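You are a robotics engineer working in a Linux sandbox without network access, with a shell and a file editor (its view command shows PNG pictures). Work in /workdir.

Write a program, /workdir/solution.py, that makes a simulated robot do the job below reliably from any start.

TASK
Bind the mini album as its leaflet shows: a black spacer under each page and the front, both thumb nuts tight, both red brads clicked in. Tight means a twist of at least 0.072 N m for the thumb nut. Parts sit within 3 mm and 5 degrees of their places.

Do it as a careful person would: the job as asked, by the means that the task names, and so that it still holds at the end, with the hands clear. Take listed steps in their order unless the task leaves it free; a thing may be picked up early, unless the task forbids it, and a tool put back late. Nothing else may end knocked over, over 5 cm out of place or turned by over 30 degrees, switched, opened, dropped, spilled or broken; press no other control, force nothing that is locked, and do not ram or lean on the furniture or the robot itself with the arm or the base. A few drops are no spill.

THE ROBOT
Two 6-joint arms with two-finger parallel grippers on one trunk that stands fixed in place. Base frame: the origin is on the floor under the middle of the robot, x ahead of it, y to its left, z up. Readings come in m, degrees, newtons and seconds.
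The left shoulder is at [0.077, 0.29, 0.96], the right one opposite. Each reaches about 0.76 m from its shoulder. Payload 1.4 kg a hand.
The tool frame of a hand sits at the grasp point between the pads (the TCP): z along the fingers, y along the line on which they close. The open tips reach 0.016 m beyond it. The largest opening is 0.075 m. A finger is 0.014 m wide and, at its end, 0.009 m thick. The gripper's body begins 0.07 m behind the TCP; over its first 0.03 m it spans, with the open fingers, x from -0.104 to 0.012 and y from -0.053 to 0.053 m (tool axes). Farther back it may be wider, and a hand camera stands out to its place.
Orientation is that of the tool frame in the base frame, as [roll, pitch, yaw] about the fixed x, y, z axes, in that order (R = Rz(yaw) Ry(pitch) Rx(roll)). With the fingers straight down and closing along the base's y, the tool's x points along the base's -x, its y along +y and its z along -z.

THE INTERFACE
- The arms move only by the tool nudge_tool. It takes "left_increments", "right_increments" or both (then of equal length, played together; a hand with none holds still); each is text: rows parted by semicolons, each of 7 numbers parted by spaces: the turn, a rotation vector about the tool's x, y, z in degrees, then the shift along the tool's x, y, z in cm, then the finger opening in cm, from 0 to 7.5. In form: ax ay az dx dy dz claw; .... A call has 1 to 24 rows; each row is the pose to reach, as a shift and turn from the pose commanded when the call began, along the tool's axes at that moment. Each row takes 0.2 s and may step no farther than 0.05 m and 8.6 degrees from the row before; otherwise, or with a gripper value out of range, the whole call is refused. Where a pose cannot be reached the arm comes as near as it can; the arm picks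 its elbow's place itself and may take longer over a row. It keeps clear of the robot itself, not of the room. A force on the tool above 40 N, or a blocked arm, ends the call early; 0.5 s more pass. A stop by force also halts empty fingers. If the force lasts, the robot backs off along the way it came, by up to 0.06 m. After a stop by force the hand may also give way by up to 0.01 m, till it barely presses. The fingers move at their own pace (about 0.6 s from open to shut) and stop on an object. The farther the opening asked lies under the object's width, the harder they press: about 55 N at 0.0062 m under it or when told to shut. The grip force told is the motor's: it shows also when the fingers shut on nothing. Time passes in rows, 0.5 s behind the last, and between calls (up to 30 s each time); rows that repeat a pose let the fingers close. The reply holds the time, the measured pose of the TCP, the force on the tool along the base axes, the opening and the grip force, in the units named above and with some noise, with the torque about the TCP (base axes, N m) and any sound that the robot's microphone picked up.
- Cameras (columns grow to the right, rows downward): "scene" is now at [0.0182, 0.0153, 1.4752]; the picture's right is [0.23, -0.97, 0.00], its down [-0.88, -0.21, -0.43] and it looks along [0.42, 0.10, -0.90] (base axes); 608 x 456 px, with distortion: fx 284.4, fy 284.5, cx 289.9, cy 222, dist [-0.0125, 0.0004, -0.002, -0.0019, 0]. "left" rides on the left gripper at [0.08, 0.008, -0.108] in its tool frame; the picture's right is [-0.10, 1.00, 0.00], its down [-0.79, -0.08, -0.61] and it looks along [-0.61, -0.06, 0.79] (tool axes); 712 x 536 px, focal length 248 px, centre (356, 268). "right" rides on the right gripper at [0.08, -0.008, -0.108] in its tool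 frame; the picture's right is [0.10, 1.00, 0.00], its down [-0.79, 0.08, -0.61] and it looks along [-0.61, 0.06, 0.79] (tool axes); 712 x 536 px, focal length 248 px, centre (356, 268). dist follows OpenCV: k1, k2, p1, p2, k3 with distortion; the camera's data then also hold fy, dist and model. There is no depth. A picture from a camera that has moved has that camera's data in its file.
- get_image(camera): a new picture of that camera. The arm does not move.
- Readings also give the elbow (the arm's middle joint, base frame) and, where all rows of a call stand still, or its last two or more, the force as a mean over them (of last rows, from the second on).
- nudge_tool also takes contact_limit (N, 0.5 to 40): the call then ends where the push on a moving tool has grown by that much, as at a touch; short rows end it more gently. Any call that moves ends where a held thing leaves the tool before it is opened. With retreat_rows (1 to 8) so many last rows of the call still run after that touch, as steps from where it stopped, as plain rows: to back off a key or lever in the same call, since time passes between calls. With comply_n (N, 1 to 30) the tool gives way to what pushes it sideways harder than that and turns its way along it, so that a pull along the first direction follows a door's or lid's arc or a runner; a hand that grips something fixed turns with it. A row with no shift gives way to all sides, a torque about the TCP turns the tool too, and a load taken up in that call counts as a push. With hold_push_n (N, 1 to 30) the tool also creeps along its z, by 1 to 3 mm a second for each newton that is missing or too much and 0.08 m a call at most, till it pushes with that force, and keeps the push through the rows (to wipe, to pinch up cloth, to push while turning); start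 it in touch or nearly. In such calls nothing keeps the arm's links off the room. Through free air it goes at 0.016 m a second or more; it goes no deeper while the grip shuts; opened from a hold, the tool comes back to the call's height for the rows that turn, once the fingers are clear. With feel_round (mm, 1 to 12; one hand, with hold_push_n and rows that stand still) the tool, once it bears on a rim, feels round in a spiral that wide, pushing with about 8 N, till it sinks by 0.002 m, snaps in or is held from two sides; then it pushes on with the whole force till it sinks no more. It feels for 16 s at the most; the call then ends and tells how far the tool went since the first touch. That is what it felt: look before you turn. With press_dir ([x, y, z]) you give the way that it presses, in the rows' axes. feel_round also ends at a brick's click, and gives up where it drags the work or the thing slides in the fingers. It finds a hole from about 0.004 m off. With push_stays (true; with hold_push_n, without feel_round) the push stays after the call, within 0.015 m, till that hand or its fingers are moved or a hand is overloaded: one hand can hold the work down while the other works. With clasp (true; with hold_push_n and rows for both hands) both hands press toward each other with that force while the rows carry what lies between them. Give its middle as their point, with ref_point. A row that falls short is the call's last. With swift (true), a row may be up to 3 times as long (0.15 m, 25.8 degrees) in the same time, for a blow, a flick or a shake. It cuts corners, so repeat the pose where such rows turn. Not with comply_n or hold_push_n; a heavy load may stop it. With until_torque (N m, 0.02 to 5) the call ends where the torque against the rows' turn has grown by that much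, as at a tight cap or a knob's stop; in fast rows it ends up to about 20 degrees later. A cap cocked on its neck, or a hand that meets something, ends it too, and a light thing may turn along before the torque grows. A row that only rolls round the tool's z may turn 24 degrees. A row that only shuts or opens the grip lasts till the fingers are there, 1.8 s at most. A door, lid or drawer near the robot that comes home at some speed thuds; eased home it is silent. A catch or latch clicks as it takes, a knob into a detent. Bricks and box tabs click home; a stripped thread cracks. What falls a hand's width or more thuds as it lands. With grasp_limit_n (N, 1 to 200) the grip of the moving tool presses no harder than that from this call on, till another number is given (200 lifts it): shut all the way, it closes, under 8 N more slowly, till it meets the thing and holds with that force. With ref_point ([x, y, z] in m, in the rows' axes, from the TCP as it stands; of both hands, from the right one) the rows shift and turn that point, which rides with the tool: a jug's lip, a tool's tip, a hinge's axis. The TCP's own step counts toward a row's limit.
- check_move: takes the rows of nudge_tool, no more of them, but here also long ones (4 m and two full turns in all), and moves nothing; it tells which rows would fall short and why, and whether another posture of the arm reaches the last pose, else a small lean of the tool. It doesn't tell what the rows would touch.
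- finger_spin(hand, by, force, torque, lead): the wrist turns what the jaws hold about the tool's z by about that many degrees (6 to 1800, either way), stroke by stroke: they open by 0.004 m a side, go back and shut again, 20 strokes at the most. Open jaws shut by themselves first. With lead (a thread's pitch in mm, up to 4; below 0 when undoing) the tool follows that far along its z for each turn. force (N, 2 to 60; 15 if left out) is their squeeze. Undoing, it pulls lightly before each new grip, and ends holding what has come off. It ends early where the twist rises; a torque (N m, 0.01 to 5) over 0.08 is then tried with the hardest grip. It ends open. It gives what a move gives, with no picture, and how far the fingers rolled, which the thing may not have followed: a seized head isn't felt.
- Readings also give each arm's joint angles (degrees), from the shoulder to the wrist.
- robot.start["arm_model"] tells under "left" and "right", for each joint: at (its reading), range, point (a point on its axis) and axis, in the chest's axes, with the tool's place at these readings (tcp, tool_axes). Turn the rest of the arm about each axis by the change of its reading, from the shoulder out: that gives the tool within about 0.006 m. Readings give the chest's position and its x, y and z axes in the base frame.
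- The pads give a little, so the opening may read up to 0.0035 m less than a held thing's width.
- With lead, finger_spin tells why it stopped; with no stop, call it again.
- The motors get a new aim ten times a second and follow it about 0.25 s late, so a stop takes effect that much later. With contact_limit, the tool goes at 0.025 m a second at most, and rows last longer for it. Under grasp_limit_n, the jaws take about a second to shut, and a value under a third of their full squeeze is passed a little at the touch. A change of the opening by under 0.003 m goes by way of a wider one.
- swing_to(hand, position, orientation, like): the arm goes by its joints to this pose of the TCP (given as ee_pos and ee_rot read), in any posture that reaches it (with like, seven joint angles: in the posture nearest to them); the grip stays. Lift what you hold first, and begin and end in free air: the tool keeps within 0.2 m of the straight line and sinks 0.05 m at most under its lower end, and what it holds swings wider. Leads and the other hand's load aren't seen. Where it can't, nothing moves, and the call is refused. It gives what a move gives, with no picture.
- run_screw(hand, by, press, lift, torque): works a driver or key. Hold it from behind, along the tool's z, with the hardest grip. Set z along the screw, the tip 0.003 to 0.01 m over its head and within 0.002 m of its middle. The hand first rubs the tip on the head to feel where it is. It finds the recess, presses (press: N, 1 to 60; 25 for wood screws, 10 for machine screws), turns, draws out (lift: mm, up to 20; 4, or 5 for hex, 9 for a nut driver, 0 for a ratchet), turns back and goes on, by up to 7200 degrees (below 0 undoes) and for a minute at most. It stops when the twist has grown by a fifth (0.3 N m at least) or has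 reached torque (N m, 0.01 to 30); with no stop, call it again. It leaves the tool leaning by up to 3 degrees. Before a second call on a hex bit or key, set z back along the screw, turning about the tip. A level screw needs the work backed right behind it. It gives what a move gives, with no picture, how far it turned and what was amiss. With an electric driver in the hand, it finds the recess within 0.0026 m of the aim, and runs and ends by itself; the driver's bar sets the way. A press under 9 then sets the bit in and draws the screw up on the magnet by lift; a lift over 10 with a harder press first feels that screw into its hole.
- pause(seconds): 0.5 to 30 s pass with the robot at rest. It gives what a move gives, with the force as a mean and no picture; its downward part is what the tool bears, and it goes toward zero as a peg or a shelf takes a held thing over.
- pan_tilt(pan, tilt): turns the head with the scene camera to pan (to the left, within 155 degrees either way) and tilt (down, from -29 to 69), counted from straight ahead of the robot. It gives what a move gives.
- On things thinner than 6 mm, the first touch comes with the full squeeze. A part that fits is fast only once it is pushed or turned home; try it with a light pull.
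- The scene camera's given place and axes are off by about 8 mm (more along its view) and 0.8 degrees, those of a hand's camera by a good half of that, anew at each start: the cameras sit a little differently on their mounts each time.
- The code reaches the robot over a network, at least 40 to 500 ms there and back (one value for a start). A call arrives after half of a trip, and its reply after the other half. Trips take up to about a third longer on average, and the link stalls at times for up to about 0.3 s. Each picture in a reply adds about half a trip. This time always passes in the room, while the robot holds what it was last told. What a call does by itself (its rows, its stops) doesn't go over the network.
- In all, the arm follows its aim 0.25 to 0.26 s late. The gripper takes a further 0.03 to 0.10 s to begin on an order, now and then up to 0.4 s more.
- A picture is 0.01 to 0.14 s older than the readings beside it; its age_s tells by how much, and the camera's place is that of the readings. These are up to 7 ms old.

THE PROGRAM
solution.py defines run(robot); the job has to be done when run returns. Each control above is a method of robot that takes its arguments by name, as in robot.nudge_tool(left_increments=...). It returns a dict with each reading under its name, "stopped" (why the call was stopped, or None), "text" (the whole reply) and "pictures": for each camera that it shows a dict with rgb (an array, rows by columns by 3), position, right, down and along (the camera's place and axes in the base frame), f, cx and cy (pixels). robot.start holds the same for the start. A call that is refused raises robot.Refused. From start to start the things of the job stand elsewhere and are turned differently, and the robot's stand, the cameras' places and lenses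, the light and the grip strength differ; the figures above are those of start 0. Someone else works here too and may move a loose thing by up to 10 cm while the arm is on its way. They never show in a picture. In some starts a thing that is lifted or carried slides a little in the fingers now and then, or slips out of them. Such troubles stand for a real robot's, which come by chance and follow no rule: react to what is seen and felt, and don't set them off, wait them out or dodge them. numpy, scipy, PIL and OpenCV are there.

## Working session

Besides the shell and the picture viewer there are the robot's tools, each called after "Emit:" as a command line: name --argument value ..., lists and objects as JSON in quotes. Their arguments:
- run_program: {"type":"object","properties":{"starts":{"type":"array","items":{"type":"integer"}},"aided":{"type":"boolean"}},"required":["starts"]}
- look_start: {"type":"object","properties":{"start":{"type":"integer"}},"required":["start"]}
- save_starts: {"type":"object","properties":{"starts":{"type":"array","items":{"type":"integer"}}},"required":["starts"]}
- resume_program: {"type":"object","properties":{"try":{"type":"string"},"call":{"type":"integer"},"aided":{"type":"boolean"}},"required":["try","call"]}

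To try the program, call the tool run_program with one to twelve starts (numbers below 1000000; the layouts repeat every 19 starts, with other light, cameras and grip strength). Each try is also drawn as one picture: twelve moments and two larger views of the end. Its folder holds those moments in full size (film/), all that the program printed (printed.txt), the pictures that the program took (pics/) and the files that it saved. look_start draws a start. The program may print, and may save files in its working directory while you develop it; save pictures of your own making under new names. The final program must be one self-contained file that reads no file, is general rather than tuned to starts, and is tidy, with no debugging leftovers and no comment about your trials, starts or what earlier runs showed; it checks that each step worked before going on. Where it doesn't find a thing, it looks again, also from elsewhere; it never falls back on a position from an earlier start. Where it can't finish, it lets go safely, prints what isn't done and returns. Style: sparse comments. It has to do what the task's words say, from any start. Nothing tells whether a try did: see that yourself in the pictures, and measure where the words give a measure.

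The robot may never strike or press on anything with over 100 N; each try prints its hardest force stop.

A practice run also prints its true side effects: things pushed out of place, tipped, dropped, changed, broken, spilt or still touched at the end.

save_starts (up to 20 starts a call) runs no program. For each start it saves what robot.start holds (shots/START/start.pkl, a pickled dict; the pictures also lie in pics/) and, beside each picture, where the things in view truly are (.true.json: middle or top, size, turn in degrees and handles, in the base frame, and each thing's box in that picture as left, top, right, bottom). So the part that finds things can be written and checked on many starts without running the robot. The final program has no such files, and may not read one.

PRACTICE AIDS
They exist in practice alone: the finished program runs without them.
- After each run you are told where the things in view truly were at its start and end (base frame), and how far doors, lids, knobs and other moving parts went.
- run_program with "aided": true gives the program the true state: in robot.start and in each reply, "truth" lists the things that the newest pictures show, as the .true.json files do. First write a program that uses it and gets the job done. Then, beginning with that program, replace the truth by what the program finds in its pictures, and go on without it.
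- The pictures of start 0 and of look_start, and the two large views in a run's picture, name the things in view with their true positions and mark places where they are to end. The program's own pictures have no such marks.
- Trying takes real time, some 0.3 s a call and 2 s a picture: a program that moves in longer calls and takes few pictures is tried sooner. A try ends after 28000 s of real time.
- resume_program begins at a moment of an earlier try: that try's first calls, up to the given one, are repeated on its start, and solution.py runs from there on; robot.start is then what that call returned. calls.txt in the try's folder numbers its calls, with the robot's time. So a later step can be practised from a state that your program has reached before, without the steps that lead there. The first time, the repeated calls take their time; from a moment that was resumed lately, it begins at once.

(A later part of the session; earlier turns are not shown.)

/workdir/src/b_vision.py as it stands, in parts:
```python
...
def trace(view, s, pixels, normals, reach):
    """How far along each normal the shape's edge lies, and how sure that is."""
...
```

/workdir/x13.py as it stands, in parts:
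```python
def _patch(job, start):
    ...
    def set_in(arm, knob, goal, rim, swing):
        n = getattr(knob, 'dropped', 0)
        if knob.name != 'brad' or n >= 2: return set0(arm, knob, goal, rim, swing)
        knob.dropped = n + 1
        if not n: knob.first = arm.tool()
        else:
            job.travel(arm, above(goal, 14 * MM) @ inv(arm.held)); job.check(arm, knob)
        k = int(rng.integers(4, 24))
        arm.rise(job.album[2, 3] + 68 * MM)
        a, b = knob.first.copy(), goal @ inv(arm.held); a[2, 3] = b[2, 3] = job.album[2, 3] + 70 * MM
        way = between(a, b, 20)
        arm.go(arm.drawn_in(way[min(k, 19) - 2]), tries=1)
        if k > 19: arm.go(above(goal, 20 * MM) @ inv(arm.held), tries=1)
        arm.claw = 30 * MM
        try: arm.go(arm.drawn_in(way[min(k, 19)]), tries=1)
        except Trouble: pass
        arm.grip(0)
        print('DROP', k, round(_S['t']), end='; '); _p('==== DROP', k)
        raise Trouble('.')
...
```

Emit:
run_program --starts '[1,2,3,4,5,6,7,8]' --aided true

```text
start 1: the program ran to its end; ended at 861 s after 533 calls; force stops 0; side effects: none; picture: runs/038_start1/film.png
truly, at the start (base frame, m): spacer strip middle [0.414, 0.131, 0.76], turned 45.0 degrees; album page middle [0.276, 0.109, 0.761], turned -144.0 degrees; spacer strip middle [0.447, 0.098, 0.76], turned 45.0 degrees; album page middle [0.59, -0.218, 0.761], turned 53.0 degrees; spacer strip middle [0.481, 0.065, 0.76], turned 45.0 degrees; album page middle [0.518, -0.164, 0.761], turned 53.0 degrees; spacer strip middle [0.514, 0.031, 0.76], turned 45.0 degrees; album page middle [0.223, 0.181, 0.761], turned -144.0 degrees; spacer strip middle [0.547, -0.002, 0.76], turned 45.0 degrees; album front middle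 [0.321, 0.259, 0.759], turned -38.0 degrees; thumb nut middle [0.599, -0.039, 0.752], turned -105.0 degrees; berry brad middle [0.634, -0.072, 0.757], turned -131.0 degrees; thumb nut middle [0.59, -0.096, 0.752], turned -135.0 degrees; berry brad middle [0.671, -0.105, 0.757], turned -131.0 degrees; page rest middle [0.249, 0.145, 0.751], turned -54.0 degrees; album back middle [0.377, -0.026, 0.778], turned -45.0 degrees
truly, at the end (base frame, m): spacer strip middle [0.414, 0.131, 0.76], turned 45.0 degrees; album page middle [0.276, 0.109, 0.761], turned -144.0 degrees; spacer strip middle [0.447, 0.098, 0.76], turned 45.0 degrees; album page middle [0.59, -0.218, 0.761], turned 53.0 degrees; spacer strip middle [0.481, 0.065, 0.76], turned 45.0 degrees; album page middle [0.518, -0.164, 0.761], turned 53.0 degrees; spacer strip middle [0.514, 0.031, 0.76], turned 45.0 degrees; album page middle [0.223, 0.181, 0.761], turned -144.0 degrees; spacer strip middle [0.392, -0.012, 0.762], turned -45.0 degrees; album front middle [0.378, -0.026, 0.765], turned -45.0 degrees; thumb nut middle [0.599, -0.039, 0.752], turned -105.0 degrees; berry brad middle [0.334, -0.001, 0.769], turned 79.0 degrees; thumb nut middle [0.59, -0.096, 0.752], turned -135.0 degrees; berry brad middle [0.558, -0.083, 0.753], turned 170.0 degrees; red gift box right lid wing middle [0.205, 0.432, 0.746], turned to 0.0 degrees (shut 90.0, open 0.0); cover rest middle [0.321, 0.259, 0.751], turned 52.0 degrees
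truly, parts that move: red gift box right lid wing turns from 90 (shut) to 0 (open) degrees: 0 at the start, 0 to 0 on the way, 0 at the end; red gift box lid turns from 90 (shut) to 0 (open) degrees: -0 at the start, -0 to -0 on the way, -0 at the end; red gift box tuck flap turns from 90 (shut) to 0 (open) degrees: -0 at the start, -0 to -0 on the way, -0 at the end
DROP 19 187; .
DROP 8 231; .
DROP 9 486; .
the right arm falls short of a pose
the right arm falls short of a pose
the right arm falls short of a pose
the right arm falls short of a pose
the right arm falls short of a pose
the right arm falls short of a pose
the right arm falls short of a pose
the right arm falls short of a pose
the right arm falls short of a pose
the right arm falls short of a pose
the right arm falls short of a pose
the right arm falls short of a pose
the right arm falls short of a pose
the right arm falls short of a pose
the right arm falls short of a pose
the right arm falls short of a pose
the right arm falls short of a pose
the right arm falls short of a pose
the right arm falls short of a pose
the right arm falls short of a pose
the right arm falls short of a pose
the right arm falls short of a pose
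the brad is not fitted
Not done: brad

start 2: the program ran to its end; ended at 780 s after 435 calls; force stops 0; side effects: none; picture: runs/038_start2/film.png
truly, at the start (base frame, m): spacer strip middle [0.404, 0.128, 0.76], turned 45.0 degrees; album page middle [0.282, 0.093, 0.761], turned -135.0 degrees; spacer strip middle [0.437, 0.095, 0.76], turned 45.0 degrees; album page middle [0.585, -0.208, 0.761], turned 52.0 degrees; spacer strip middle [0.47, 0.062, 0.76], turned 45.0 degrees; album page middle [0.514, -0.153, 0.761], turned 52.0 degrees; spacer strip middle [0.504, 0.029, 0.76], turned 45.0 degrees; album page middle [0.219, 0.157, 0.761], turned -135.0 degrees; spacer strip middle [0.537, -0.004, 0.76], turned 45.0 degrees; album front middle [0.327, 0.229, 0.759], turned -29.0 degrees; thumb nut middle [0.619, -0.065, 0.752], turned -148.0 degrees; berry brad middle [0.635, -0.006, 0.757], turned -140.0 degrees; thumb nut middle [0.646, -0.097, 0.752], turned -113.0 degrees; berry brad middle [0.667, -0.044, 0.757], turned -140.0 degrees; page rest middle [0.25, 0.125, 0.751], turned -45.0 degrees; cover rest middle [0.327, 0.229, 0.751], turned 61.0 degrees
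truly, at the end (base frame, m): spacer strip middle [0.404, 0.128, 0.76], turned 45.0 degrees; album page middle [0.282, 0.093, 0.761], turned -135.0 degrees; spacer strip middle [0.437, 0.095, 0.76], turned 45.0 degrees; album page middle [0.585, -0.208, 0.761], turned 52.0 degrees; spacer strip middle [0.47, 0.071, 0.76], turned 44.0 degrees; album page middle [0.514, -0.153, 0.761], turned 52.0 degrees; spacer strip middle [0.498, 0.017, 0.76], turned 12.0 degrees; album page middle [0.219, 0.157, 0.761], turned -135.0 degrees; spacer strip middle [0.392, -0.011, 0.762], turned -45.0 degrees; album front middle [0.376, -0.026, 0.765], turned -45.0 degrees; thumb nut middle [0.619, -0.065, 0.752], turned -148.0 degrees; berry brad middle [0.373, -0.03, 0.775], turned 37.0 degrees; thumb nut middle [0.646, -0.097, 0.752], turned -113.0 degrees; red gift box right lid wing middle [0.205, 0.432, 0.746], turned to 0.0 degrees (shut 90.0, open 0.0); cover rest middle [0.327, 0.229, 0.751], turned 61.0 degrees; red gift box lid middle [0.14, 0.493, 0.746], turned to -0.0 degrees (shut 90.0, open 0.0)
truly, parts that move: red gift box right lid wing turns from 90 (shut) to 0 (open) degrees: 0 at the start, 0 to 0 on the way, 0 at the end; red gift box right inner wall turns from 90 (shut) to 0 (open) degrees: 0 at the start, 0 to 0 on the way, 0 at the end; red gift box lid turns from 90 (shut) to 0 (open) degrees: -0 at the start, -0 to -0 on the way, -0 at the end; red gift box right back ear turns from 90 (shut) to 0 (open) degrees: 0 at the start, 0 to 0 on the way, 0 at the end
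DROP 15 184; .
DROP 17 305; .
the brad is not fitted
Not done: brad, brad

start 3: the program ran to its end; ended at 510 s after 297 calls; force stops 0; side effects: none; picture: runs/038_start3/film.png
truly, at the start (base frame, m): spacer strip middle [0.411, 0.158, 0.76], turned 40.0 degrees; album page middle [0.268, 0.111, 0.761], turned -138.0 degrees; spacer strip middle [0.441, 0.122, 0.76], turned 40.0 degrees; album page middle [0.556, -0.195, 0.761], turned 50.0 degrees; spacer strip middle [0.471, 0.086, 0.76], turned 40.0 degrees; album page middle [0.487, -0.137, 0.761], turned 50.0 degrees; spacer strip middle [0.501, 0.05, 0.76], turned 40.0 degrees; album page middle [0.208, 0.178, 0.761], turned -138.0 degrees; spacer strip middle [0.532, 0.014, 0.76], turned 40.0 degrees; album front middle [0.3, 0.264, 0.759], turned -51.0 degrees; thumb nut middle [0.592, -0.1, 0.752], turned -112.0 degrees; berry brad middle [0.637, -0.021, 0.757], turned -139.0 degrees; thumb nut middle [0.652, -0.123, 0.752], turned -115.0 degrees; berry brad middle [0.67, -0.059, 0.757], turned -139.0 degrees; page rest middle [0.238, 0.144, 0.751], turned -48.0 degrees; cover rest middle [0.3, 0.264, 0.751], turned 39.0 degrees
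truly, at the end (base frame, m): spacer strip middle [0.411, 0.158, 0.76], turned 40.0 degrees; album page middle [0.268, 0.111, 0.761], turned -138.0 degrees; spacer strip middle [0.441, 0.122, 0.76], turned 40.0 degrees; album page middle [0.556, -0.195, 0.761], turned 50.0 degrees; spacer strip middle [0.471, 0.086, 0.76], turned 40.0 degrees; album page middle [0.487, -0.137, 0.761], turned 50.0 degrees; spacer strip middle [0.501, 0.05, 0.76], turned 40.0 degrees; album page middle [0.208, 0.178, 0.761], turned -138.0 degrees; spacer strip middle [0.392, -0.011, 0.762], turned -45.0 degrees; album front middle [0.377, -0.026, 0.765], turned -45.0 degrees; thumb nut middle [0.592, -0.1, 0.752], turned -112.0 degrees; berry brad middle [0.44, -0.014, 0.753], turned 35.0 degrees; thumb nut middle [0.652, -0.123, 0.752], turned -115.0 degrees; berry brad middle [0.655, -0.052, 0.757], turned -140.0 degrees; red gift box right lid wing middle [0.205, 0.432, 0.746], turned to 0.0 degrees (shut 90.0, open 0.0); cover rest middle [0.3, 0.264, 0.751], turned 39.0 degrees
truly, parts that move: red gift box right lid wing turns from 90 (shut) to 0 (open) degrees: 0 at the start, 0 to 0 on the way, 0 at the end; red gift box right back ear turns from 90 (shut) to 0 (open) degrees: 0 at the start, 0 to 0 on the way, 0 at the end; red gift box lid turns from 90 (shut) to 0 (open) degrees: -0 at the start, -0 to -0 on the way, -0 at the end
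DROP 10 213; .
the brad is not fitted
Not done: brad, brad

start 4: the program ran to its end; ended at 732 s after 376 calls; force stops 0; side effects: none; picture: runs/038_start4/film.png
truly, at the start (base frame, m): spacer strip middle [0.398, 0.142, 0.76], turned 51.0 degrees; album page middle [0.276, 0.13, 0.761], turned -129.0 degrees; spacer strip middle [0.434, 0.112, 0.76], turned 51.0 degrees; album page middle [0.574, -0.19, 0.761], turned 41.0 degrees; spacer strip middle [0.471, 0.083, 0.76], turned 51.0 degrees; album page middle [0.514, -0.123, 0.761], turned 41.0 degrees; spacer strip middle [0.507, 0.053, 0.76], turned 51.0 degrees; album page middle [0.206, 0.187, 0.761], turned -129.0 degrees; spacer strip middle [0.543, 0.023, 0.76], turned 51.0 degrees; album front middle [0.33, 0.281, 0.759], turned -74.0 degrees; thumb nut middle [0.582, -0.061, 0.752], turned -139.0 degrees; berry brad middle [0.617, 0.001, 0.757], turned -145.0 degrees; thumb nut middle [0.679, -0.113, 0.752], turned -117.0 degrees; berry brad middle [0.646, -0.04, 0.757], turned -145.0 degrees; page rest middle [0.241, 0.158, 0.751], turned -39.0 degrees; album back middle [0.377, -0.026, 0.778], turned -45.0 degrees
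truly, at the end (base frame, m): spacer strip middle [0.398, 0.142, 0.76], turned 51.0 degrees; album page middle [0.276, 0.13, 0.761], turned -129.0 degrees; spacer strip middle [0.434, 0.112, 0.76], turned 51.0 degrees; album page middle [0.574, -0.19, 0.761], turned 41.0 degrees; spacer strip middle [0.471, 0.083, 0.76], turned 51.0 degrees; album page middle [0.514, -0.123, 0.761], turned 41.0 degrees; spacer strip middle [0.507, 0.053, 0.76], turned 51.0 degrees; album page middle [0.206, 0.187, 0.761], turned -129.0 degrees; album front middle [0.377, -0.026, 0.765], turned -45.0 degrees; thumb nut middle [0.582, -0.061, 0.752], turned -139.0 degrees; berry brad middle [0.53, -0.001, 0.766], turned -144.0 degrees; thumb nut middle [0.679, -0.113, 0.752], turned -117.0 degrees; berry brad middle [0.645, -0.039, 0.757], turned -144.0 degrees; red gift box right lid wing middle [0.205, 0.432, 0.746], turned to 0.0 degrees (shut 90.0, open 0.0); cover rest middle [0.33, 0.281, 0.751], turned 16.0 degrees; red gift box lid middle [0.14, 0.493, 0.746], turned to -0.0 degrees (shut 90.0, open 0.0)
truly, parts that move: red gift box right lid wing turns from 90 (shut) to 0 (open) degrees: 0 at the start, 0 to 0 on the way, 0 at the end; red gift box right back ear turns from 90 (shut) to 0 (open) degrees: 0 at the start, 0 to 0 on the way, 0 at the end; red gift box lid turns from 90 (shut) to 0 (open) degrees: -0 at the start, -0 to -0 on the way, -0 at the end
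DROP 7 229; .
the left arm falls short of a pose
the left arm falls short of a pose
the left arm falls short of a pose
the left arm falls short of a pose
the left arm falls short of a pose
the left arm falls short of a pose
the left arm falls short of a pose
the left arm was stopped: stopped in row 4 (left hand): the arm was blocked; the commanded pose is now the measured one
the left arm falls short of a pose
the left arm falls short of a pose
the left arm falls short of a pose
the left arm falls short of a pose
the left arm falls short of a pose
the left arm falls short of a pose
the left arm falls short of a pose
the left arm falls short of a pose
the left arm falls short of a pose
the left arm falls short of a pose
the left arm falls short of a pose
the left arm falls short of a pose
the left arm falls short of a pose
the left arm falls short of a pose
the left arm falls short of a pose
the brad is not fitted
Not done: brad, brad

start 5: the program ran to its end; ended at 635 s after 361 calls; force stops 0; side effects: none; picture: runs/038_start5/film.png
truly, at the start (base frame, m): spacer strip middle [0.427, 0.142, 0.76], turned 48.0 degrees; album page middle [0.282, 0.1, 0.761], turned -126.0 degrees; spacer strip middle [0.461, 0.11, 0.76], turned 48.0 degrees; album page middle [0.591, -0.221, 0.761], turned 40.0 degrees; spacer strip middle [0.496, 0.078, 0.76], turned 48.0 degrees; album page middle [0.534, -0.151, 0.761], turned 40.0 degrees; spacer strip middle [0.531, 0.047, 0.76], turned 48.0 degrees; album page middle [0.209, 0.152, 0.761], turned -126.0 degrees; spacer strip middle [0.566, 0.015, 0.76], turned 48.0 degrees; album front middle [0.327, 0.228, 0.759], turned -44.0 degrees; thumb nut middle [0.506, -0.051, 0.752], turned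 -121.0 degrees; berry brad middle [0.689, -0.055, 0.757], turned -141.0 degrees; thumb nut middle [0.678, -0.125, 0.752], turned -127.0 degrees; berry brad middle [0.721, -0.094, 0.757], turned -141.0 degrees; page rest middle [0.245, 0.126, 0.751], turned -36.0 degrees; cover rest middle [0.327, 0.228, 0.751], turned 46.0 degrees
truly, at the end (base frame, m): spacer strip middle [0.427, 0.142, 0.76], turned 48.0 degrees; album page middle [0.282, 0.1, 0.761], turned -126.0 degrees; spacer strip middle [0.461, 0.11, 0.76], turned 48.0 degrees; album page middle [0.591, -0.221, 0.761], turned 40.0 degrees; spacer strip middle [0.496, 0.078, 0.76], turned 48.0 degrees; album page middle [0.534, -0.151, 0.761], turned 40.0 degrees; spacer strip middle [0.531, 0.047, 0.76], turned 48.0 degrees; album page middle [0.209, 0.152, 0.761], turned -126.0 degrees; spacer strip middle [0.392, -0.011, 0.762], turned -45.0 degrees; album front middle [0.377, -0.026, 0.765], turned -45.0 degrees; thumb nut middle [0.506, -0.051, 0.752], turned -121.0 degrees; berry brad middle [0.616, -0.043, 0.753], turned -135.0 degrees; thumb nut middle [0.678, -0.125, 0.752], turned -127.0 degrees; red gift box right lid wing middle [0.205, 0.432, 0.746], turned to 0.0 degrees (shut 90.0, open 0.0); cover rest middle [0.327, 0.228, 0.751], turned 46.0 degrees; red gift box lid middle [0.14, 0.494, 0.746], turned to -0.0 degrees (shut 90.0, open 0.0)
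truly, parts that move: red gift box right lid wing turns from 90 (shut) to 0 (open) degrees: 0 at the start, 0 to 0 on the way, 0 at the end; red gift box lid turns from 90 (shut) to 0 (open) degrees: -0 at the start, -0 to -0 on the way, -0 at the end; red gift box right inner wall turns from 90 (shut) to 0 (open) degrees: 0 at the start, 0 to 0 on the way, 0 at the end; red gift box right outer wall turns from 90 (shut) to 0 (open) degrees: -0 at the start, -0 to -0 on the way, -0 at the end
DROP 5 207; .
the right arm falls short of a pose
the right arm falls short of a pose
the right arm falls short of a pose
the right arm falls short of a pose
the right arm falls short of a pose
the right arm falls short of a pose
the right arm falls short of a pose
the right arm falls short of a pose
the right arm falls short of a pose
the right arm falls short of a pose
the right arm falls short of a pose
the right arm falls short of a pose
the right arm falls short of a pose
the right arm falls short of a pose
the right arm falls short of a pose
the right arm falls short of a pose
the right arm falls short of a pose
the right arm falls short of a pose
the right arm falls short of a pose
the right arm falls short of a pose
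the right arm falls short of a pose
the right arm falls short of a pose
the right arm falls short of a pose
the brad is not fitted
Not done: brad, brad

start 6: the program ran to its end; ended at 780 s after 412 calls; force stops 0; side effects: none; picture: runs/038_start6/film.png
truly, at the start (base frame, m): spacer strip middle [0.42, 0.136, 0.76], turned 45.0 degrees; album page middle [0.266, 0.115, 0.761], turned -136.0 degrees; spacer strip middle [0.453, 0.103, 0.76], turned 45.0 degrees; album page middle [0.572, -0.21, 0.761], turned 42.0 degrees; spacer strip middle [0.487, 0.07, 0.76], turned 45.0 degrees; album page middle [0.512, -0.143, 0.761], turned 42.0 degrees; spacer strip middle [0.52, 0.036, 0.76], turned 45.0 degrees; album page middle [0.203, 0.18, 0.761], turned -136.0 degrees; spacer strip middle [0.553, 0.003, 0.76], turned 45.0 degrees; album front middle [0.343, 0.235, 0.759], turned -54.0 degrees; thumb nut middle [0.599, -0.056, 0.752], turned -131.0 degrees; berry brad middle [0.619, -0.106, 0.757], turned -119.0 degrees; thumb nut middle [0.626, 0.015, 0.752], turned -122.0 degrees; berry brad middle [0.662, -0.131, 0.757], turned -119.0 degrees; cover rest middle [0.343, 0.235, 0.751], turned 36.0 degrees; album back middle [0.377, -0.026, 0.778], turned -45.0 degrees
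truly, at the end (base frame, m): spacer strip middle [0.422, 0.14, 0.76], turned 47.0 degrees; album page middle [0.266, 0.115, 0.761], turned -136.0 degrees; spacer strip middle [0.456, 0.107, 0.76], turned 47.0 degrees; album page middle [0.572, -0.21, 0.761], turned 42.0 degrees; spacer strip middle [0.49, 0.074, 0.76], turned 46.0 degrees; album page middle [0.512, -0.143, 0.761], turned 42.0 degrees; spacer strip middle [0.524, 0.046, 0.76], turned 20.0 degrees; album page middle [0.203, 0.18, 0.761], turned -136.0 degrees; spacer strip middle [0.392, -0.012, 0.762], turned -45.0 degrees; album front middle [0.377, -0.026, 0.765], turned -45.0 degrees; thumb nut middle [0.599, -0.056, 0.752], turned -131.0 degrees; berry brad middle [0.411, -0.035, 0.774], turned 159.0 degrees; thumb nut middle [0.626, 0.015, 0.752], turned -122.0 degrees; berry brad middle [0.661, -0.13, 0.757], turned -120.0 degrees; red gift box right lid wing middle [0.205, 0.432, 0.746], turned to 0.0 degrees (shut 90.0, open 0.0); cover rest middle [0.343, 0.235, 0.751], turned 36.0 degrees
truly, parts that move: red gift box right lid wing turns from 90 (shut) to 0 (open) degrees: 0 at the start, 0 to 0 on the way, 0 at the end; red gift box lid turns from 90 (shut) to 0 (open) degrees: -0 at the start, -0 to -0 on the way, -0 at the end; red gift box right back ear turns from 90 (shut) to 0 (open) degrees: 0 at the start, 0 to 0 on the way, 0 at the end
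DROP 13 230; .
the brad is not fitted
Not done: brad, brad

start 7: the program ran to its end; ended at 556 s after 358 calls; force stops 0; side effects: none; picture: runs/038_start7/film.png
truly, at the start (base frame, m): spacer strip middle [0.422, 0.133, 0.76], turned 48.0 degrees; album page middle [0.257, 0.102, 0.761], turned -153.0 degrees; spacer strip middle [0.458, 0.102, 0.76], turned 48.0 degrees; album page middle [0.579, -0.232, 0.761], turned 46.0 degrees; spacer strip middle [0.493, 0.071, 0.76], turned 48.0 degrees; album page middle [0.514, -0.169, 0.761], turned 46.0 degrees; spacer strip middle [0.528, 0.04, 0.76], turned 48.0 degrees; album page middle [0.217, 0.183, 0.761], turned -153.0 degrees; spacer strip middle [0.563, 0.008, 0.76], turned 48.0 degrees; album front middle [0.339, 0.239, 0.759], turned -36.0 degrees; thumb nut middle [0.486, -0.093, 0.752], turned -125.0 degrees; berry brad middle [0.679, -0.069, 0.757], turned -114.0 degrees; thumb nut middle [0.608, -0.128, 0.752], turned -150.0 degrees; berry brad middle [0.724, -0.09, 0.757], turned -114.0 degrees; page rest middle [0.237, 0.142, 0.751], turned -63.0 degrees; cover rest middle [0.339, 0.239, 0.751], turned 54.0 degrees
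truly, at the end (base frame, m): spacer strip middle [0.422, 0.133, 0.76], turned 48.0 degrees; album page middle [0.257, 0.102, 0.761], turned -153.0 degrees; spacer strip middle [0.458, 0.102, 0.76], turned 48.0 degrees; album page middle [0.579, -0.232, 0.761], turned 46.0 degrees; spacer strip middle [0.493, 0.071, 0.76], turned 48.0 degrees; album page middle [0.514, -0.169, 0.761], turned 46.0 degrees; spacer strip middle [0.528, 0.04, 0.76], turned 48.0 degrees; album page middle [0.217, 0.183, 0.761], turned -153.0 degrees; spacer strip middle [0.391, -0.012, 0.762], turned -45.0 degrees; album front middle [0.376, -0.027, 0.765], turned -45.0 degrees; thumb nut middle [0.486, -0.093, 0.752], turned -125.0 degrees; berry brad middle [0.684, -0.137, 0.753], turned 44.0 degrees; thumb nut middle [0.608, -0.128, 0.752], turned -150.0 degrees; berry brad middle [0.724, -0.089, 0.757], turned -113.0 degrees; red gift box right lid wing middle [0.205, 0.432, 0.746], turned to 0.0 degrees (shut 90.0, open 0.0); cover rest middle [0.339, 0.239, 0.751], turned 54.0 degrees
truly, parts that move: red gift box right lid wing turns from 90 (shut) to 0 (open) degrees: 0 at the start, 0 to 0 on the way, 0 at the end; red gift box right back ear turns from 90 (shut) to 0 (open) degrees: 0 at the start, 0 to 0 on the way, 0 at the end
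DROP 4 189; .
the right arm falls short of a pose
the right arm falls short of a pose
the right arm falls short of a pose
the right arm falls short of a pose
the right arm falls short of a pose
the right arm falls short of a pose
the right arm falls short of a pose
the right arm falls short of a pose
the right arm falls short of a pose
the right arm falls short of a pose
the right arm falls short of a pose
the right arm falls short of a pose
the right arm falls short of a pose
the right arm falls short of a pose
the right arm falls short of a pose
the right arm falls short of a pose
the right arm falls short of a pose
the right arm falls short of a pose
the right arm falls short of a pose
the right arm falls short of a pose
the right arm falls short of a pose
the right arm falls short of a pose
the brad is not fitted
Not done: brad, brad

start 8: the program ran to its end; ended at 646 s after 371 calls; force stops 0; side effects: none; picture: runs/038_start8/film.png
truly, at the start (base frame, m): spacer strip middle [0.428, 0.125, 0.76], turned 45.0 degrees; album page middle [0.272, 0.127, 0.761], turned -137.0 degrees; spacer strip middle [0.461, 0.092, 0.76], turned 45.0 degrees; album page middle [0.572, -0.208, 0.761], turned 45.0 degrees; spacer strip middle [0.495, 0.059, 0.76], turned 45.0 degrees; album page middle [0.509, -0.144, 0.761], turned 45.0 degrees; spacer strip middle [0.528, 0.026, 0.76], turned 45.0 degrees; album page middle [0.211, 0.193, 0.761], turned -137.0 degrees; spacer strip middle [0.561, -0.008, 0.76], turned 45.0 degrees; album front middle [0.36, 0.218, 0.759], turned -37.0 degrees; thumb nut middle [0.599, -0.069, 0.752], turned -115.0 degrees; berry brad middle [0.656, -0.053, 0.757], turned -129.0 degrees; thumb nut middle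 [0.664, -0.159, 0.752], turned -146.0 degrees; berry brad middle [0.694, -0.085, 0.757], turned -129.0 degrees; page rest middle [0.242, 0.16, 0.751], turned -47.0 degrees; cover rest middle [0.36, 0.218, 0.751], turned 53.0 degrees
truly, at the end (base frame, m): spacer strip middle [0.428, 0.125, 0.76], turned 45.0 degrees; album page middle [0.272, 0.127, 0.761], turned -137.0 degrees; spacer strip middle [0.461, 0.092, 0.76], turned 45.0 degrees; album page middle [0.572, -0.208, 0.761], turned 45.0 degrees; spacer strip middle [0.495, 0.059, 0.76], turned 45.0 degrees; album page middle [0.509, -0.144, 0.761], turned 45.0 degrees; spacer strip middle [0.528, 0.026, 0.76], turned 45.0 degrees; album page middle [0.211, 0.193, 0.761], turned -137.0 degrees; spacer strip middle [0.391, -0.012, 0.762], turned -45.0 degrees; album front middle [0.376, -0.027, 0.765], turned -45.0 degrees; thumb nut middle [0.599, -0.069, 0.752], turned -115.0 degrees; berry brad middle [0.585, -0.041, 0.747], turned -122.0 degrees; thumb nut middle [0.664, -0.159, 0.752], turned -146.0 degrees; berry brad middle [0.694, -0.085, 0.757], turned -128.0 degrees; red gift box right lid wing middle [0.205, 0.432, 0.746], turned to 0.0 degrees (shut 90.0, open 0.0); red gift box lid middle [0.14, 0.494, 0.746], turned to -0.0 degrees (shut 90.0, open 0.0)
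truly, parts that move: red gift box right lid wing turns from 90 (shut) to 0 (open) degrees: 0 at the start, 0 to 0 on the way, 0 at the end; red gift box right inner wall turns from 90 (shut) to 0 (open) degrees: 0 at the start, 0 to 0 on the way, 0 at the end; red gift box lid turns from 90 (shut) to 0 (open) degrees: -0 at the start, -0 to -0 on the way, -0 at the end
DROP 5 238; .
the right arm falls short of a pose
the right arm falls short of a pose
the right arm falls short of a pose
the right arm falls short of a pose
the right arm falls short of a pose
the right arm falls short of a pose
the right arm falls short of a pose
the right arm falls short of a pose
the right arm falls short of a pose
the right arm falls short of a pose
the right arm falls short of a pose
the right arm falls short of a pose
the right arm falls short of a pose
the right arm falls short of a pose
the right arm falls short of a pose
the right arm falls short of a pose
the right arm falls short of a pose
the right arm falls short of a pose
the right arm falls short of a pose
the right arm falls short of a pose
the right arm falls short of a pose
the right arm falls short of a pose
the right arm falls short of a pose
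the brad is not fitted
Not done: brad, brad
```

```bash
cd /workdir; cat > an134.sh <<'E'
#!/bin/bash
# an134.sh RUN maxlines [skip]
n=$(grep -n "==== DROP" runs/$1/trace.txt | head -1 | cut -d: -f1)
tail -n +$n runs/$1/trace.txt | grep "DROP\|SIZED\|plan ->\|TROUBLE\|SETDOWN\|enter ->\|find ->\|grip -> w 1[0-9].* f [345]\|grip -> w 0.* f [345]\|sight_knob -> False\|TRUE" | awk '{k=$0; sub(/^ *[0-9]+ +/,"",k)} k ~ /^TRUE/ {if (k==last) next; last=k} /go TROUBLE/ {next} {print}' | sed 's/  */ /g; s/\[ /[/g; s/ \]/]/g; s/ yaw 0.0 lean 0.0//' | cut -c1-130 | tail -n +${3:-1} | head -$2
E
chmod +x an134.sh; for s in 1 2 3; do echo == $s; ./an134.sh 038_start$s 46; done
```

```text
== 1
 187 ==== DROP 19
 187 click_in TROUBLE .
 188 grip -> w 0.3 f 36.1
 191 TRUE [359. -9. 775.] y-131 t0 | [671. -105. 757.] y-130 t0
 193 find -> [358.2 -15.4 771.6]
 199 TRUE [359. -9. 775.] y-131 t0
 205 TRUE [359. -9. 775.] y-131 t0 | [671. -105. 757.] y-130 t0
 205 size_up -> ==== SIZED True [357. -14.5 773.6] lean 0 yaw 0
 205 plan -> brad w14 cost 16 right grip [-1. -2. 19.] tilt 20
 212 TRUE [359. -9. 775.] y-131 t0
 221 grip -> w 12.6 f 52.6
 224 TRUE [330. -2. 781.] y-131 t1
 231 grip -> w 0.1 f 36.2
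 231 ==== DROP 8
 231 click_in TROUBLE .
 232 grip -> w 0.1 f 36.8
 235 TRUE [471. -81. 753.] y35 t180 | [671. -105. 757.] y-130 t0
 235 find -> [463.2 -94.9 755.7]
 241 TRUE [471. -81. 753.] y35 t180
 247 size_up -> ==== SIZED True [467.6 -88.6 747.9] lean 180 yaw 207
 247 plan -> None
 247 plan -> brad w14 cost 12 right grip [-1. -1. 19.] tilt 15
 254 TRUE [471. -81. 753.] y35 t180 | [671. -105. 757.] y-130 t0
 259 grip -> w 13.4 f 52.2
 261 set_down ==== SETDOWN
 266 TRUE [372. -32. 786.] y8 t179
 267 TRUE [373. -32. 779.] y8 t179
 278 TRUE [370. -33. 775.] y8 t180 | [671. -105. 757.] y-130 t0
 282 TRUE [370. -33. 775.] y8 t180
 288 TRUE [370. -33. 775.] y8 t180 | [671. -105. 757.] y-130 t0
 288 size_up -> ==== SIZED True [368.5 -39. 768.3] lean 180 yaw 220
 288 plan -> brad w14 cost 47 right grip [-8. -7. 17.] tilt 50
 288 plan -> brad w14 cost 47 right grip [-8. -7. 17.] tilt 50
 298 sight_knob -> False [368.8 -38.4 768.3] sd [1.34 1.26 0.41]
 300 grip -> w 12.9 f 52.4
 302 set_down ==== SETDOWN
 309 TRUE [372. -34. 788.] y-125 t108 | [671. -105. 757.] y-130 t0
 312 TRUE [373. -33. 776.] y-124 t108 | [671. -105. 757.] y-130 t0
 325 TRUE [374. -36. 774.] y-148 t91 | [671. -105. 757.] y-130 t0
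 329 TRUE [374. -36. 774.] y-148 t91
 335 TRUE [374. -36. 774.] y-148 t91 | [671. -105. 757.] y-130 t0
 335 size_up -> ==== SIZED True [370.6 -40.3 768.7] lean 90 yaw 126
 335 plan -> brad w14 cost 26 right grip [0. -0. 18.] tilt 0
 335 plan -> brad w14 cost 26 right grip [0. -0. 18.] tilt 0
 344 TRUE [374. -36. 774.] y-148 t91
 350 TRUE [373. -36. 774.] y-148 t91
== 2
 184 ==== DROP 15
 184 click_in TROUBLE .
 185 grip -> w 0.0 f 40.8
 188 TRUE [453. -4. 753.] y142 t91 | [667. -43. 757.] y-140 t0
 194 find -> [436.2 -4.9 762.]
 201 TRUE [453. -4. 753.] y142 t91
 207 size_up -> ==== SIZED True [456.9 12.1 741.6] lean 90 yaw 54
 207 plan -> brad w14 cost 38 left grip [-0. -0. 18.] tilt 0
 207 plan -> brad w14 cost 38 left grip [-0. -0. 18.] tilt 0
 220 TRUE [453. -4. 753.] y142 t91 | [667. -43. 757.] y-140 t0
 222 TRUE [452. -2. 752.] y137 t91 | [667. -43. 757.] y-140 t0
 228 TRUE [449. 0. 753.] y143 t91 | [667. -43. 757.] y-140 t0
 236 grip -> w 13.3 f 54.8
 238 set_down ==== SETDOWN
 246 TRUE [377. -33. 785.] y150 t41
 248 TRUE [377. -32. 775.] y151 t41 | [667. -43. 757.] y-140 t0
 265 TRUE [379. -31. 773.] y145 t44 | [667. -43. 757.] y-140 t0
 274 size_up -> ==== SIZED True [386.6 -15.6 759.1] lean 42 yaw 0
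 274 plan -> brad w14 cost 21 right grip [0. 0. 24.] tilt 8
 274 plan -> brad w14 cost 21 right grip [0. 0. 24.] tilt 8
 289 grip -> w 12.9 f 54.6
 298 TRUE [331. -3. 779.] y-120 t6 | [667. -43. 757.] y-140 t0
 305 grip -> w 0.1 f 40.1
 305 ==== DROP 17
 305 click_in TROUBLE .
 306 grip -> w 0.1 f 39.9
 316 TRUE [420. 11. 753.] y31 t180
 316 find -> [413.7 35. 747.5]
 323 TRUE [420. 11. 753.] y31 t180 | [667. -43. 757.] y-140 t0
 329 TRUE [420. 11. 753.] y31 t180
 329 size_up -> ==== SIZED True [425. 27.4 739.3] lean 180 yaw 143
 329 plan -> None
 329 plan -> brad w14 cost 16 left grip [-0. -0. 18.] tilt 0
 339 TRUE [420. 11. 753.] y31 t180 | [667. -43. 757.] y-140 t0
 345 grip -> w 13.2 f 55.4
 347 set_down ==== SETDOWN
 352 TRUE [371. -29. 784.] y37 t179 | [667. -43. 757.] y-140 t0
 354 TRUE [372. -29. 775.] y37 t179 | [667. -43. 757.] y-140 t0
 370 TRUE [373. -30. 775.] y37 t180 | [667. -43. 757.] y-140 t0
 381 size_up -> ==== SIZED True [379.4 -14.2 760.2] lean 180 yaw 222
 381 plan -> brad w14 cost 46 left grip [-3. -3. 19.] tilt -22
 381 plan -> brad w14 cost 46 left grip [-3. -3. 19.] tilt -22
 394 TRUE [373. -30. 775.] y37 t180
 394 sight_knob -> False [379.4 -14.2 760.2] sd [10. 10. 5.]
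 407 TRUE [373. -30. 775.] y37 t180 | [667. -43. 757.] y-140 t0
 407 find -> [377.3 -17.5 762.7]
== 3
 213 ==== DROP 10
 213 click_in TROUBLE .
 225 TRUE [440. -14. 753.] y35 t180 | [655. -52. 757.] y-140 t0
 225 find -> [442.9 -12.3 756.7]
 238 size_up -> ==== SIZED True [447.7 -5.4 749.6] lean 180 yaw 217
 238 plan -> None
 238 plan -> brad w14 cost 15 right grip [-1. -1. 19.] tilt 15
 247 sight_knob -> False [447.7 -5.4 749.6] sd [10. 10. 5.]
 263 find -> [549.3 -231.9 756.7]
 269 size_up -> ==== SIZED False [549.3 -231.9 756.7] lean 180 yaw 217
 279 find -> [606.2 -172.1 756.2]
 284 size_up -> ==== SIZED False [606.2 -172.1 756.2] lean 180 yaw 217
 294 find -> [576.4 -140.8 756.7]
 298 size_up -> ==== SIZED False [576.4 -140.8 756.7] lean 180 yaw 217
 308 find -> [507.9 -218.9 757.2]
 312 size_up -> ==== SIZED False [507.9 -218.9 757.2] lean 180 yaw 217
 349 find -> None
 357 find -> [571.5 -142.4 756.4]
 362 size_up -> ==== SIZED False [571.5 -142.4 756.4] lean 180 yaw 217
 400 find -> None
 435 find -> None
 470 find -> None
 505 find -> None
```

```bash
cd /workdir && for s in 5 6; do echo == $s; ./an134.sh 038_start$s 22; done; grep -n -B4 -A2 "falls short" runs/038_start5/trace.txt | head -24 | cut -c1-260
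```

```text
== 5
 207 ==== DROP 5
 207 click_in TROUBLE .
 211 TRUE [616. -43. 753.] y-135 t0 | [721. -94. 757.] y-141 t0
 211 find -> [612.2 -52.4 755.3]
 215 TRUE [616. -43. 753.] y-135 t0
 225 size_up TROUBLE the right arm falls short of a pose
 225 click_in TROUBLE the right arm falls short of a pose
 244 size_up TROUBLE the right arm falls short of a pose
 244 click_in TROUBLE the right arm falls short of a pose
 260 size_up TROUBLE the right arm falls short of a pose
 260 click_in TROUBLE the right arm falls short of a pose
 278 size_up TROUBLE the right arm falls short of a pose
 278 click_in TROUBLE the right arm falls short of a pose
 297 size_up TROUBLE the right arm falls short of a pose
 297 click_in TROUBLE the right arm falls short of a pose
 315 size_up TROUBLE the right arm falls short of a pose
 315 click_in TROUBLE the right arm falls short of a pose
 333 size_up TROUBLE the right arm falls short of a pose
 333 click_in TROUBLE the right arm falls short of a pose
 351 size_up TROUBLE the right arm falls short of a pose
 351 click_in TROUBLE the right arm falls short of a pose
 370 size_up TROUBLE the right arm falls short of a pose
== 6
 230 ==== DROP 13
 230 click_in TROUBLE .
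 231 grip -> w 0.1 f 36.8
 235 TRUE [485. -16. 751.] y-108 t44 | [661. -130. 757.] y-120 t0
 235 find -> [486.5 -14.8 747.5]
 249 size_up -> ==== SIZED True [492.6 -10.6 736.9] lean 42 yaw 348
 249 plan -> brad w14 cost 32 right grip [0. -0. 24.] tilt 8
 249 plan -> brad w14 cost 32 right grip [0. -0. 24.] tilt 8
 260 TRUE [486. -18. 751.] y-108 t44 | [661. -130. 757.] y-120 t0
 272 grip -> w 0.0 f 38.4
 279 TRUE [472. -12. 751.] y-58 t44 | [661. -130. 757.] y-120 t0
 292 size_up -> ==== SIZED True [476.9 -5.2 736.] lean 42 yaw 162
 292 plan -> None
 292 plan -> brad w14 cost 23 left grip [-1. 0. 19.] tilt 15
 316 grip -> w 13.6 f 51.1
 318 set_down ==== SETDOWN
 325 TRUE [372. -35. 781.] y-129 t44 | [661. -130. 757.] y-120 t0
 327 TRUE [373. -35. 773.] y-129 t45 | [661. -130. 757.] y-120 t0
 346 TRUE [373. -36. 773.] y-130 t44 | [661. -130. 757.] y-120 t0
 357 size_up -> ==== SIZED True [380.8 -28.6 758.2] lean 42 yaw 96
 357 plan -> brad w14 cost 22 right grip [-0. 0. 24.] tilt 8
 357 plan -> brad w14 cost 22 right grip [-0. 0. 24.] tilt 8
213-  221    TRUE [616. -43. 753.] y-135 t0
214-  221      patch o038 [609.96 -51.95 758.58] [array([614.48, -53.71, 758.67])]
215-  223    go -> [544. -65. 828.] x1 off [1.19 0.36 2.74] [ 0.03 -0.18 -0.05] F [-13.1, -5.6, -1.3] w 74.4
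216-  225    TEXT right hand out of reach, approached as far as the arm can: row 5 (row 5: the arm can't take that pose from this posture; short by 0.002 m and 7.0 degrees)
217:  225    go TROUBLE the right arm falls short of a pose
218:  225    size_up TROUBLE the right arm falls short of a pose
219:  225   click_in TROUBLE the right arm falls short of a pose
220-  225  recover brad
221-  228   grip -> w 32.8 f 0.1
--
233-  240    TRUE [616. -43. 753.] y-135 t0
234-  240      patch o040 [610.46 -52.72 758.69] [array([615.35, -53.72, 759.9 ])]
235-  242    go -> [544. -64. 828.] x1 off [1.05 0.12 6.49] [ 0.23 -0.7   0.17] F [6.2, 2.0, 0.5] w 74.4
236-  244    TEXT right hand out of reach, approached as far as the arm can: row 4 (row 4: the arm can't take that pose from this posture; short by 0.001 m and 3.0 degrees)
237:  244    go TROUBLE the right arm falls short of a pose
238:  244    size_up TROUBLE the right arm falls short of a pose
239:  244   click_in TROUBLE the right arm falls short of a pose
240-  244  recover brad
241-  246   grip -> w 32.4 f 0.0
--
252-  256    TRUE [616. -43. 753.] y-135 t0
253-  256      patch o042 [610.19 -52.31 758.63] [array([614.66, -53.  , 760.05])]
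254-  258    go -> [543. -64. 828.] x1 off [ 0.93 -0.61  1.25] [-0.01  0.09  0.01] F [5.9, 2.4, -0.5] w 75.3
255-  260    TEXT right hand out of reach, approached as far as the arm can: row 4 (row 4: the arm can't take that pose from this posture; short by 0.001 m and 6.0 degrees)
```

```bash
cd /workdir && ls && wc -l src/*.py final_v12c.py solution.py && cat build.sh
```

```text
P.pkl
__pycache__
an1.py
an10.py
an100.py
an101.py
an102.py
an103.py
an104.py
an105.py
an106.py
an11.py
an110.py
an111.py
an112.py
an113.py
an114.py
an115.py
an116.py
an117.py
an118.py
an119.py
an12.py
an120.py
an121.py
an122.py
an13.py
an130.py
an131.py
an132.py
an133.py
an134.sh
an14.py
an15.py
an16.py
an17.py
an18.py
an19.py
an2.py
an20.py
an21.py
an22.py
an23.py
an24.py
an25.py
an3.py
an30.npz
an30.py
an31.py
an32.py
an33.py
an34.py
an35.py
an36.py
an37.py
an38.py
an39.py
an4.py
an40.py
an41.py
an42.py
an43.py
an44.py
an45.py
an46.py
an47.py
an48.py
an49.py
an5.py
an50.py
an51.py
an52.py
an53.py
an54.py
an55.py
an56.py
an57.py
an58.py
an59.py
an6.py
an60.py
an61.py
an62.py
an63.py
an64.py
an65.py
an66.py
an67.py
an68.py
an69.py
an7.py
an70.py
an8.py
an80.py
an81.py
an82.py
an83.py
an9.py
an90.py
an91.py
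an92.py
an93.py
bench.py
brads.pkl
bt.sh
build.sh
cal.pkl
cases.pkl
cases2.pkl
dims.py
dr.sh
dv.sh
ed.py
final_v10.py
final_v12c.py
kin.py
lib.py
lint.py
mont.py
nt.sh
ov.py
p1.py
p10.py
p11.py
p12.py
p13.py
p14.py
p15.py
p16.py
p17.py
p18.py
p19.py
p2.py
p20.py
p21.py
p22.py
p23.py
p24.py
p25.py
p26.py
p27.py
p28.py
p3.py
p4.py
p5.py
p6.py
p7.py
p8.py
p9.py
pics
r65.pkl
replay.py
res.sh
runs
scenes.py
shots
solution.py
src
src_v1
src_v10
src_v11a
src_v11b
src_v11c
src_v12a
src_v12b
src_v12c
src_v2
src_v3
src_v4
src_v5
src_v6
src_v7
src_v8
src_v9
st.sh
start0
tr.sh
v
x1.py
x10.py
x11.py
x12.py
x13.py
x2.py
x3.py
x4.py
x5.py
x6.py
x7.py
x8.py
x9.py
xs.py
    95 src/a_geom.py
   503 src/b_vision.py
   316 src/c_motion.py
   814 src/d_task.py
   423 src/e_knobs.py
   186 src/z_debug.py
  2009 final_v12c.py
  2385 solution.py
  6731 total
#!/bin/bash
# build.sh dev|final
cd /workdir
if [ "$1" = final ]; then cat src/[a-y]_*.py > solution.py; else cat src/[a-z]_*.py $2 > solution.py; fi
python3 -m py_compile solution.py && wc -l solution.py
```

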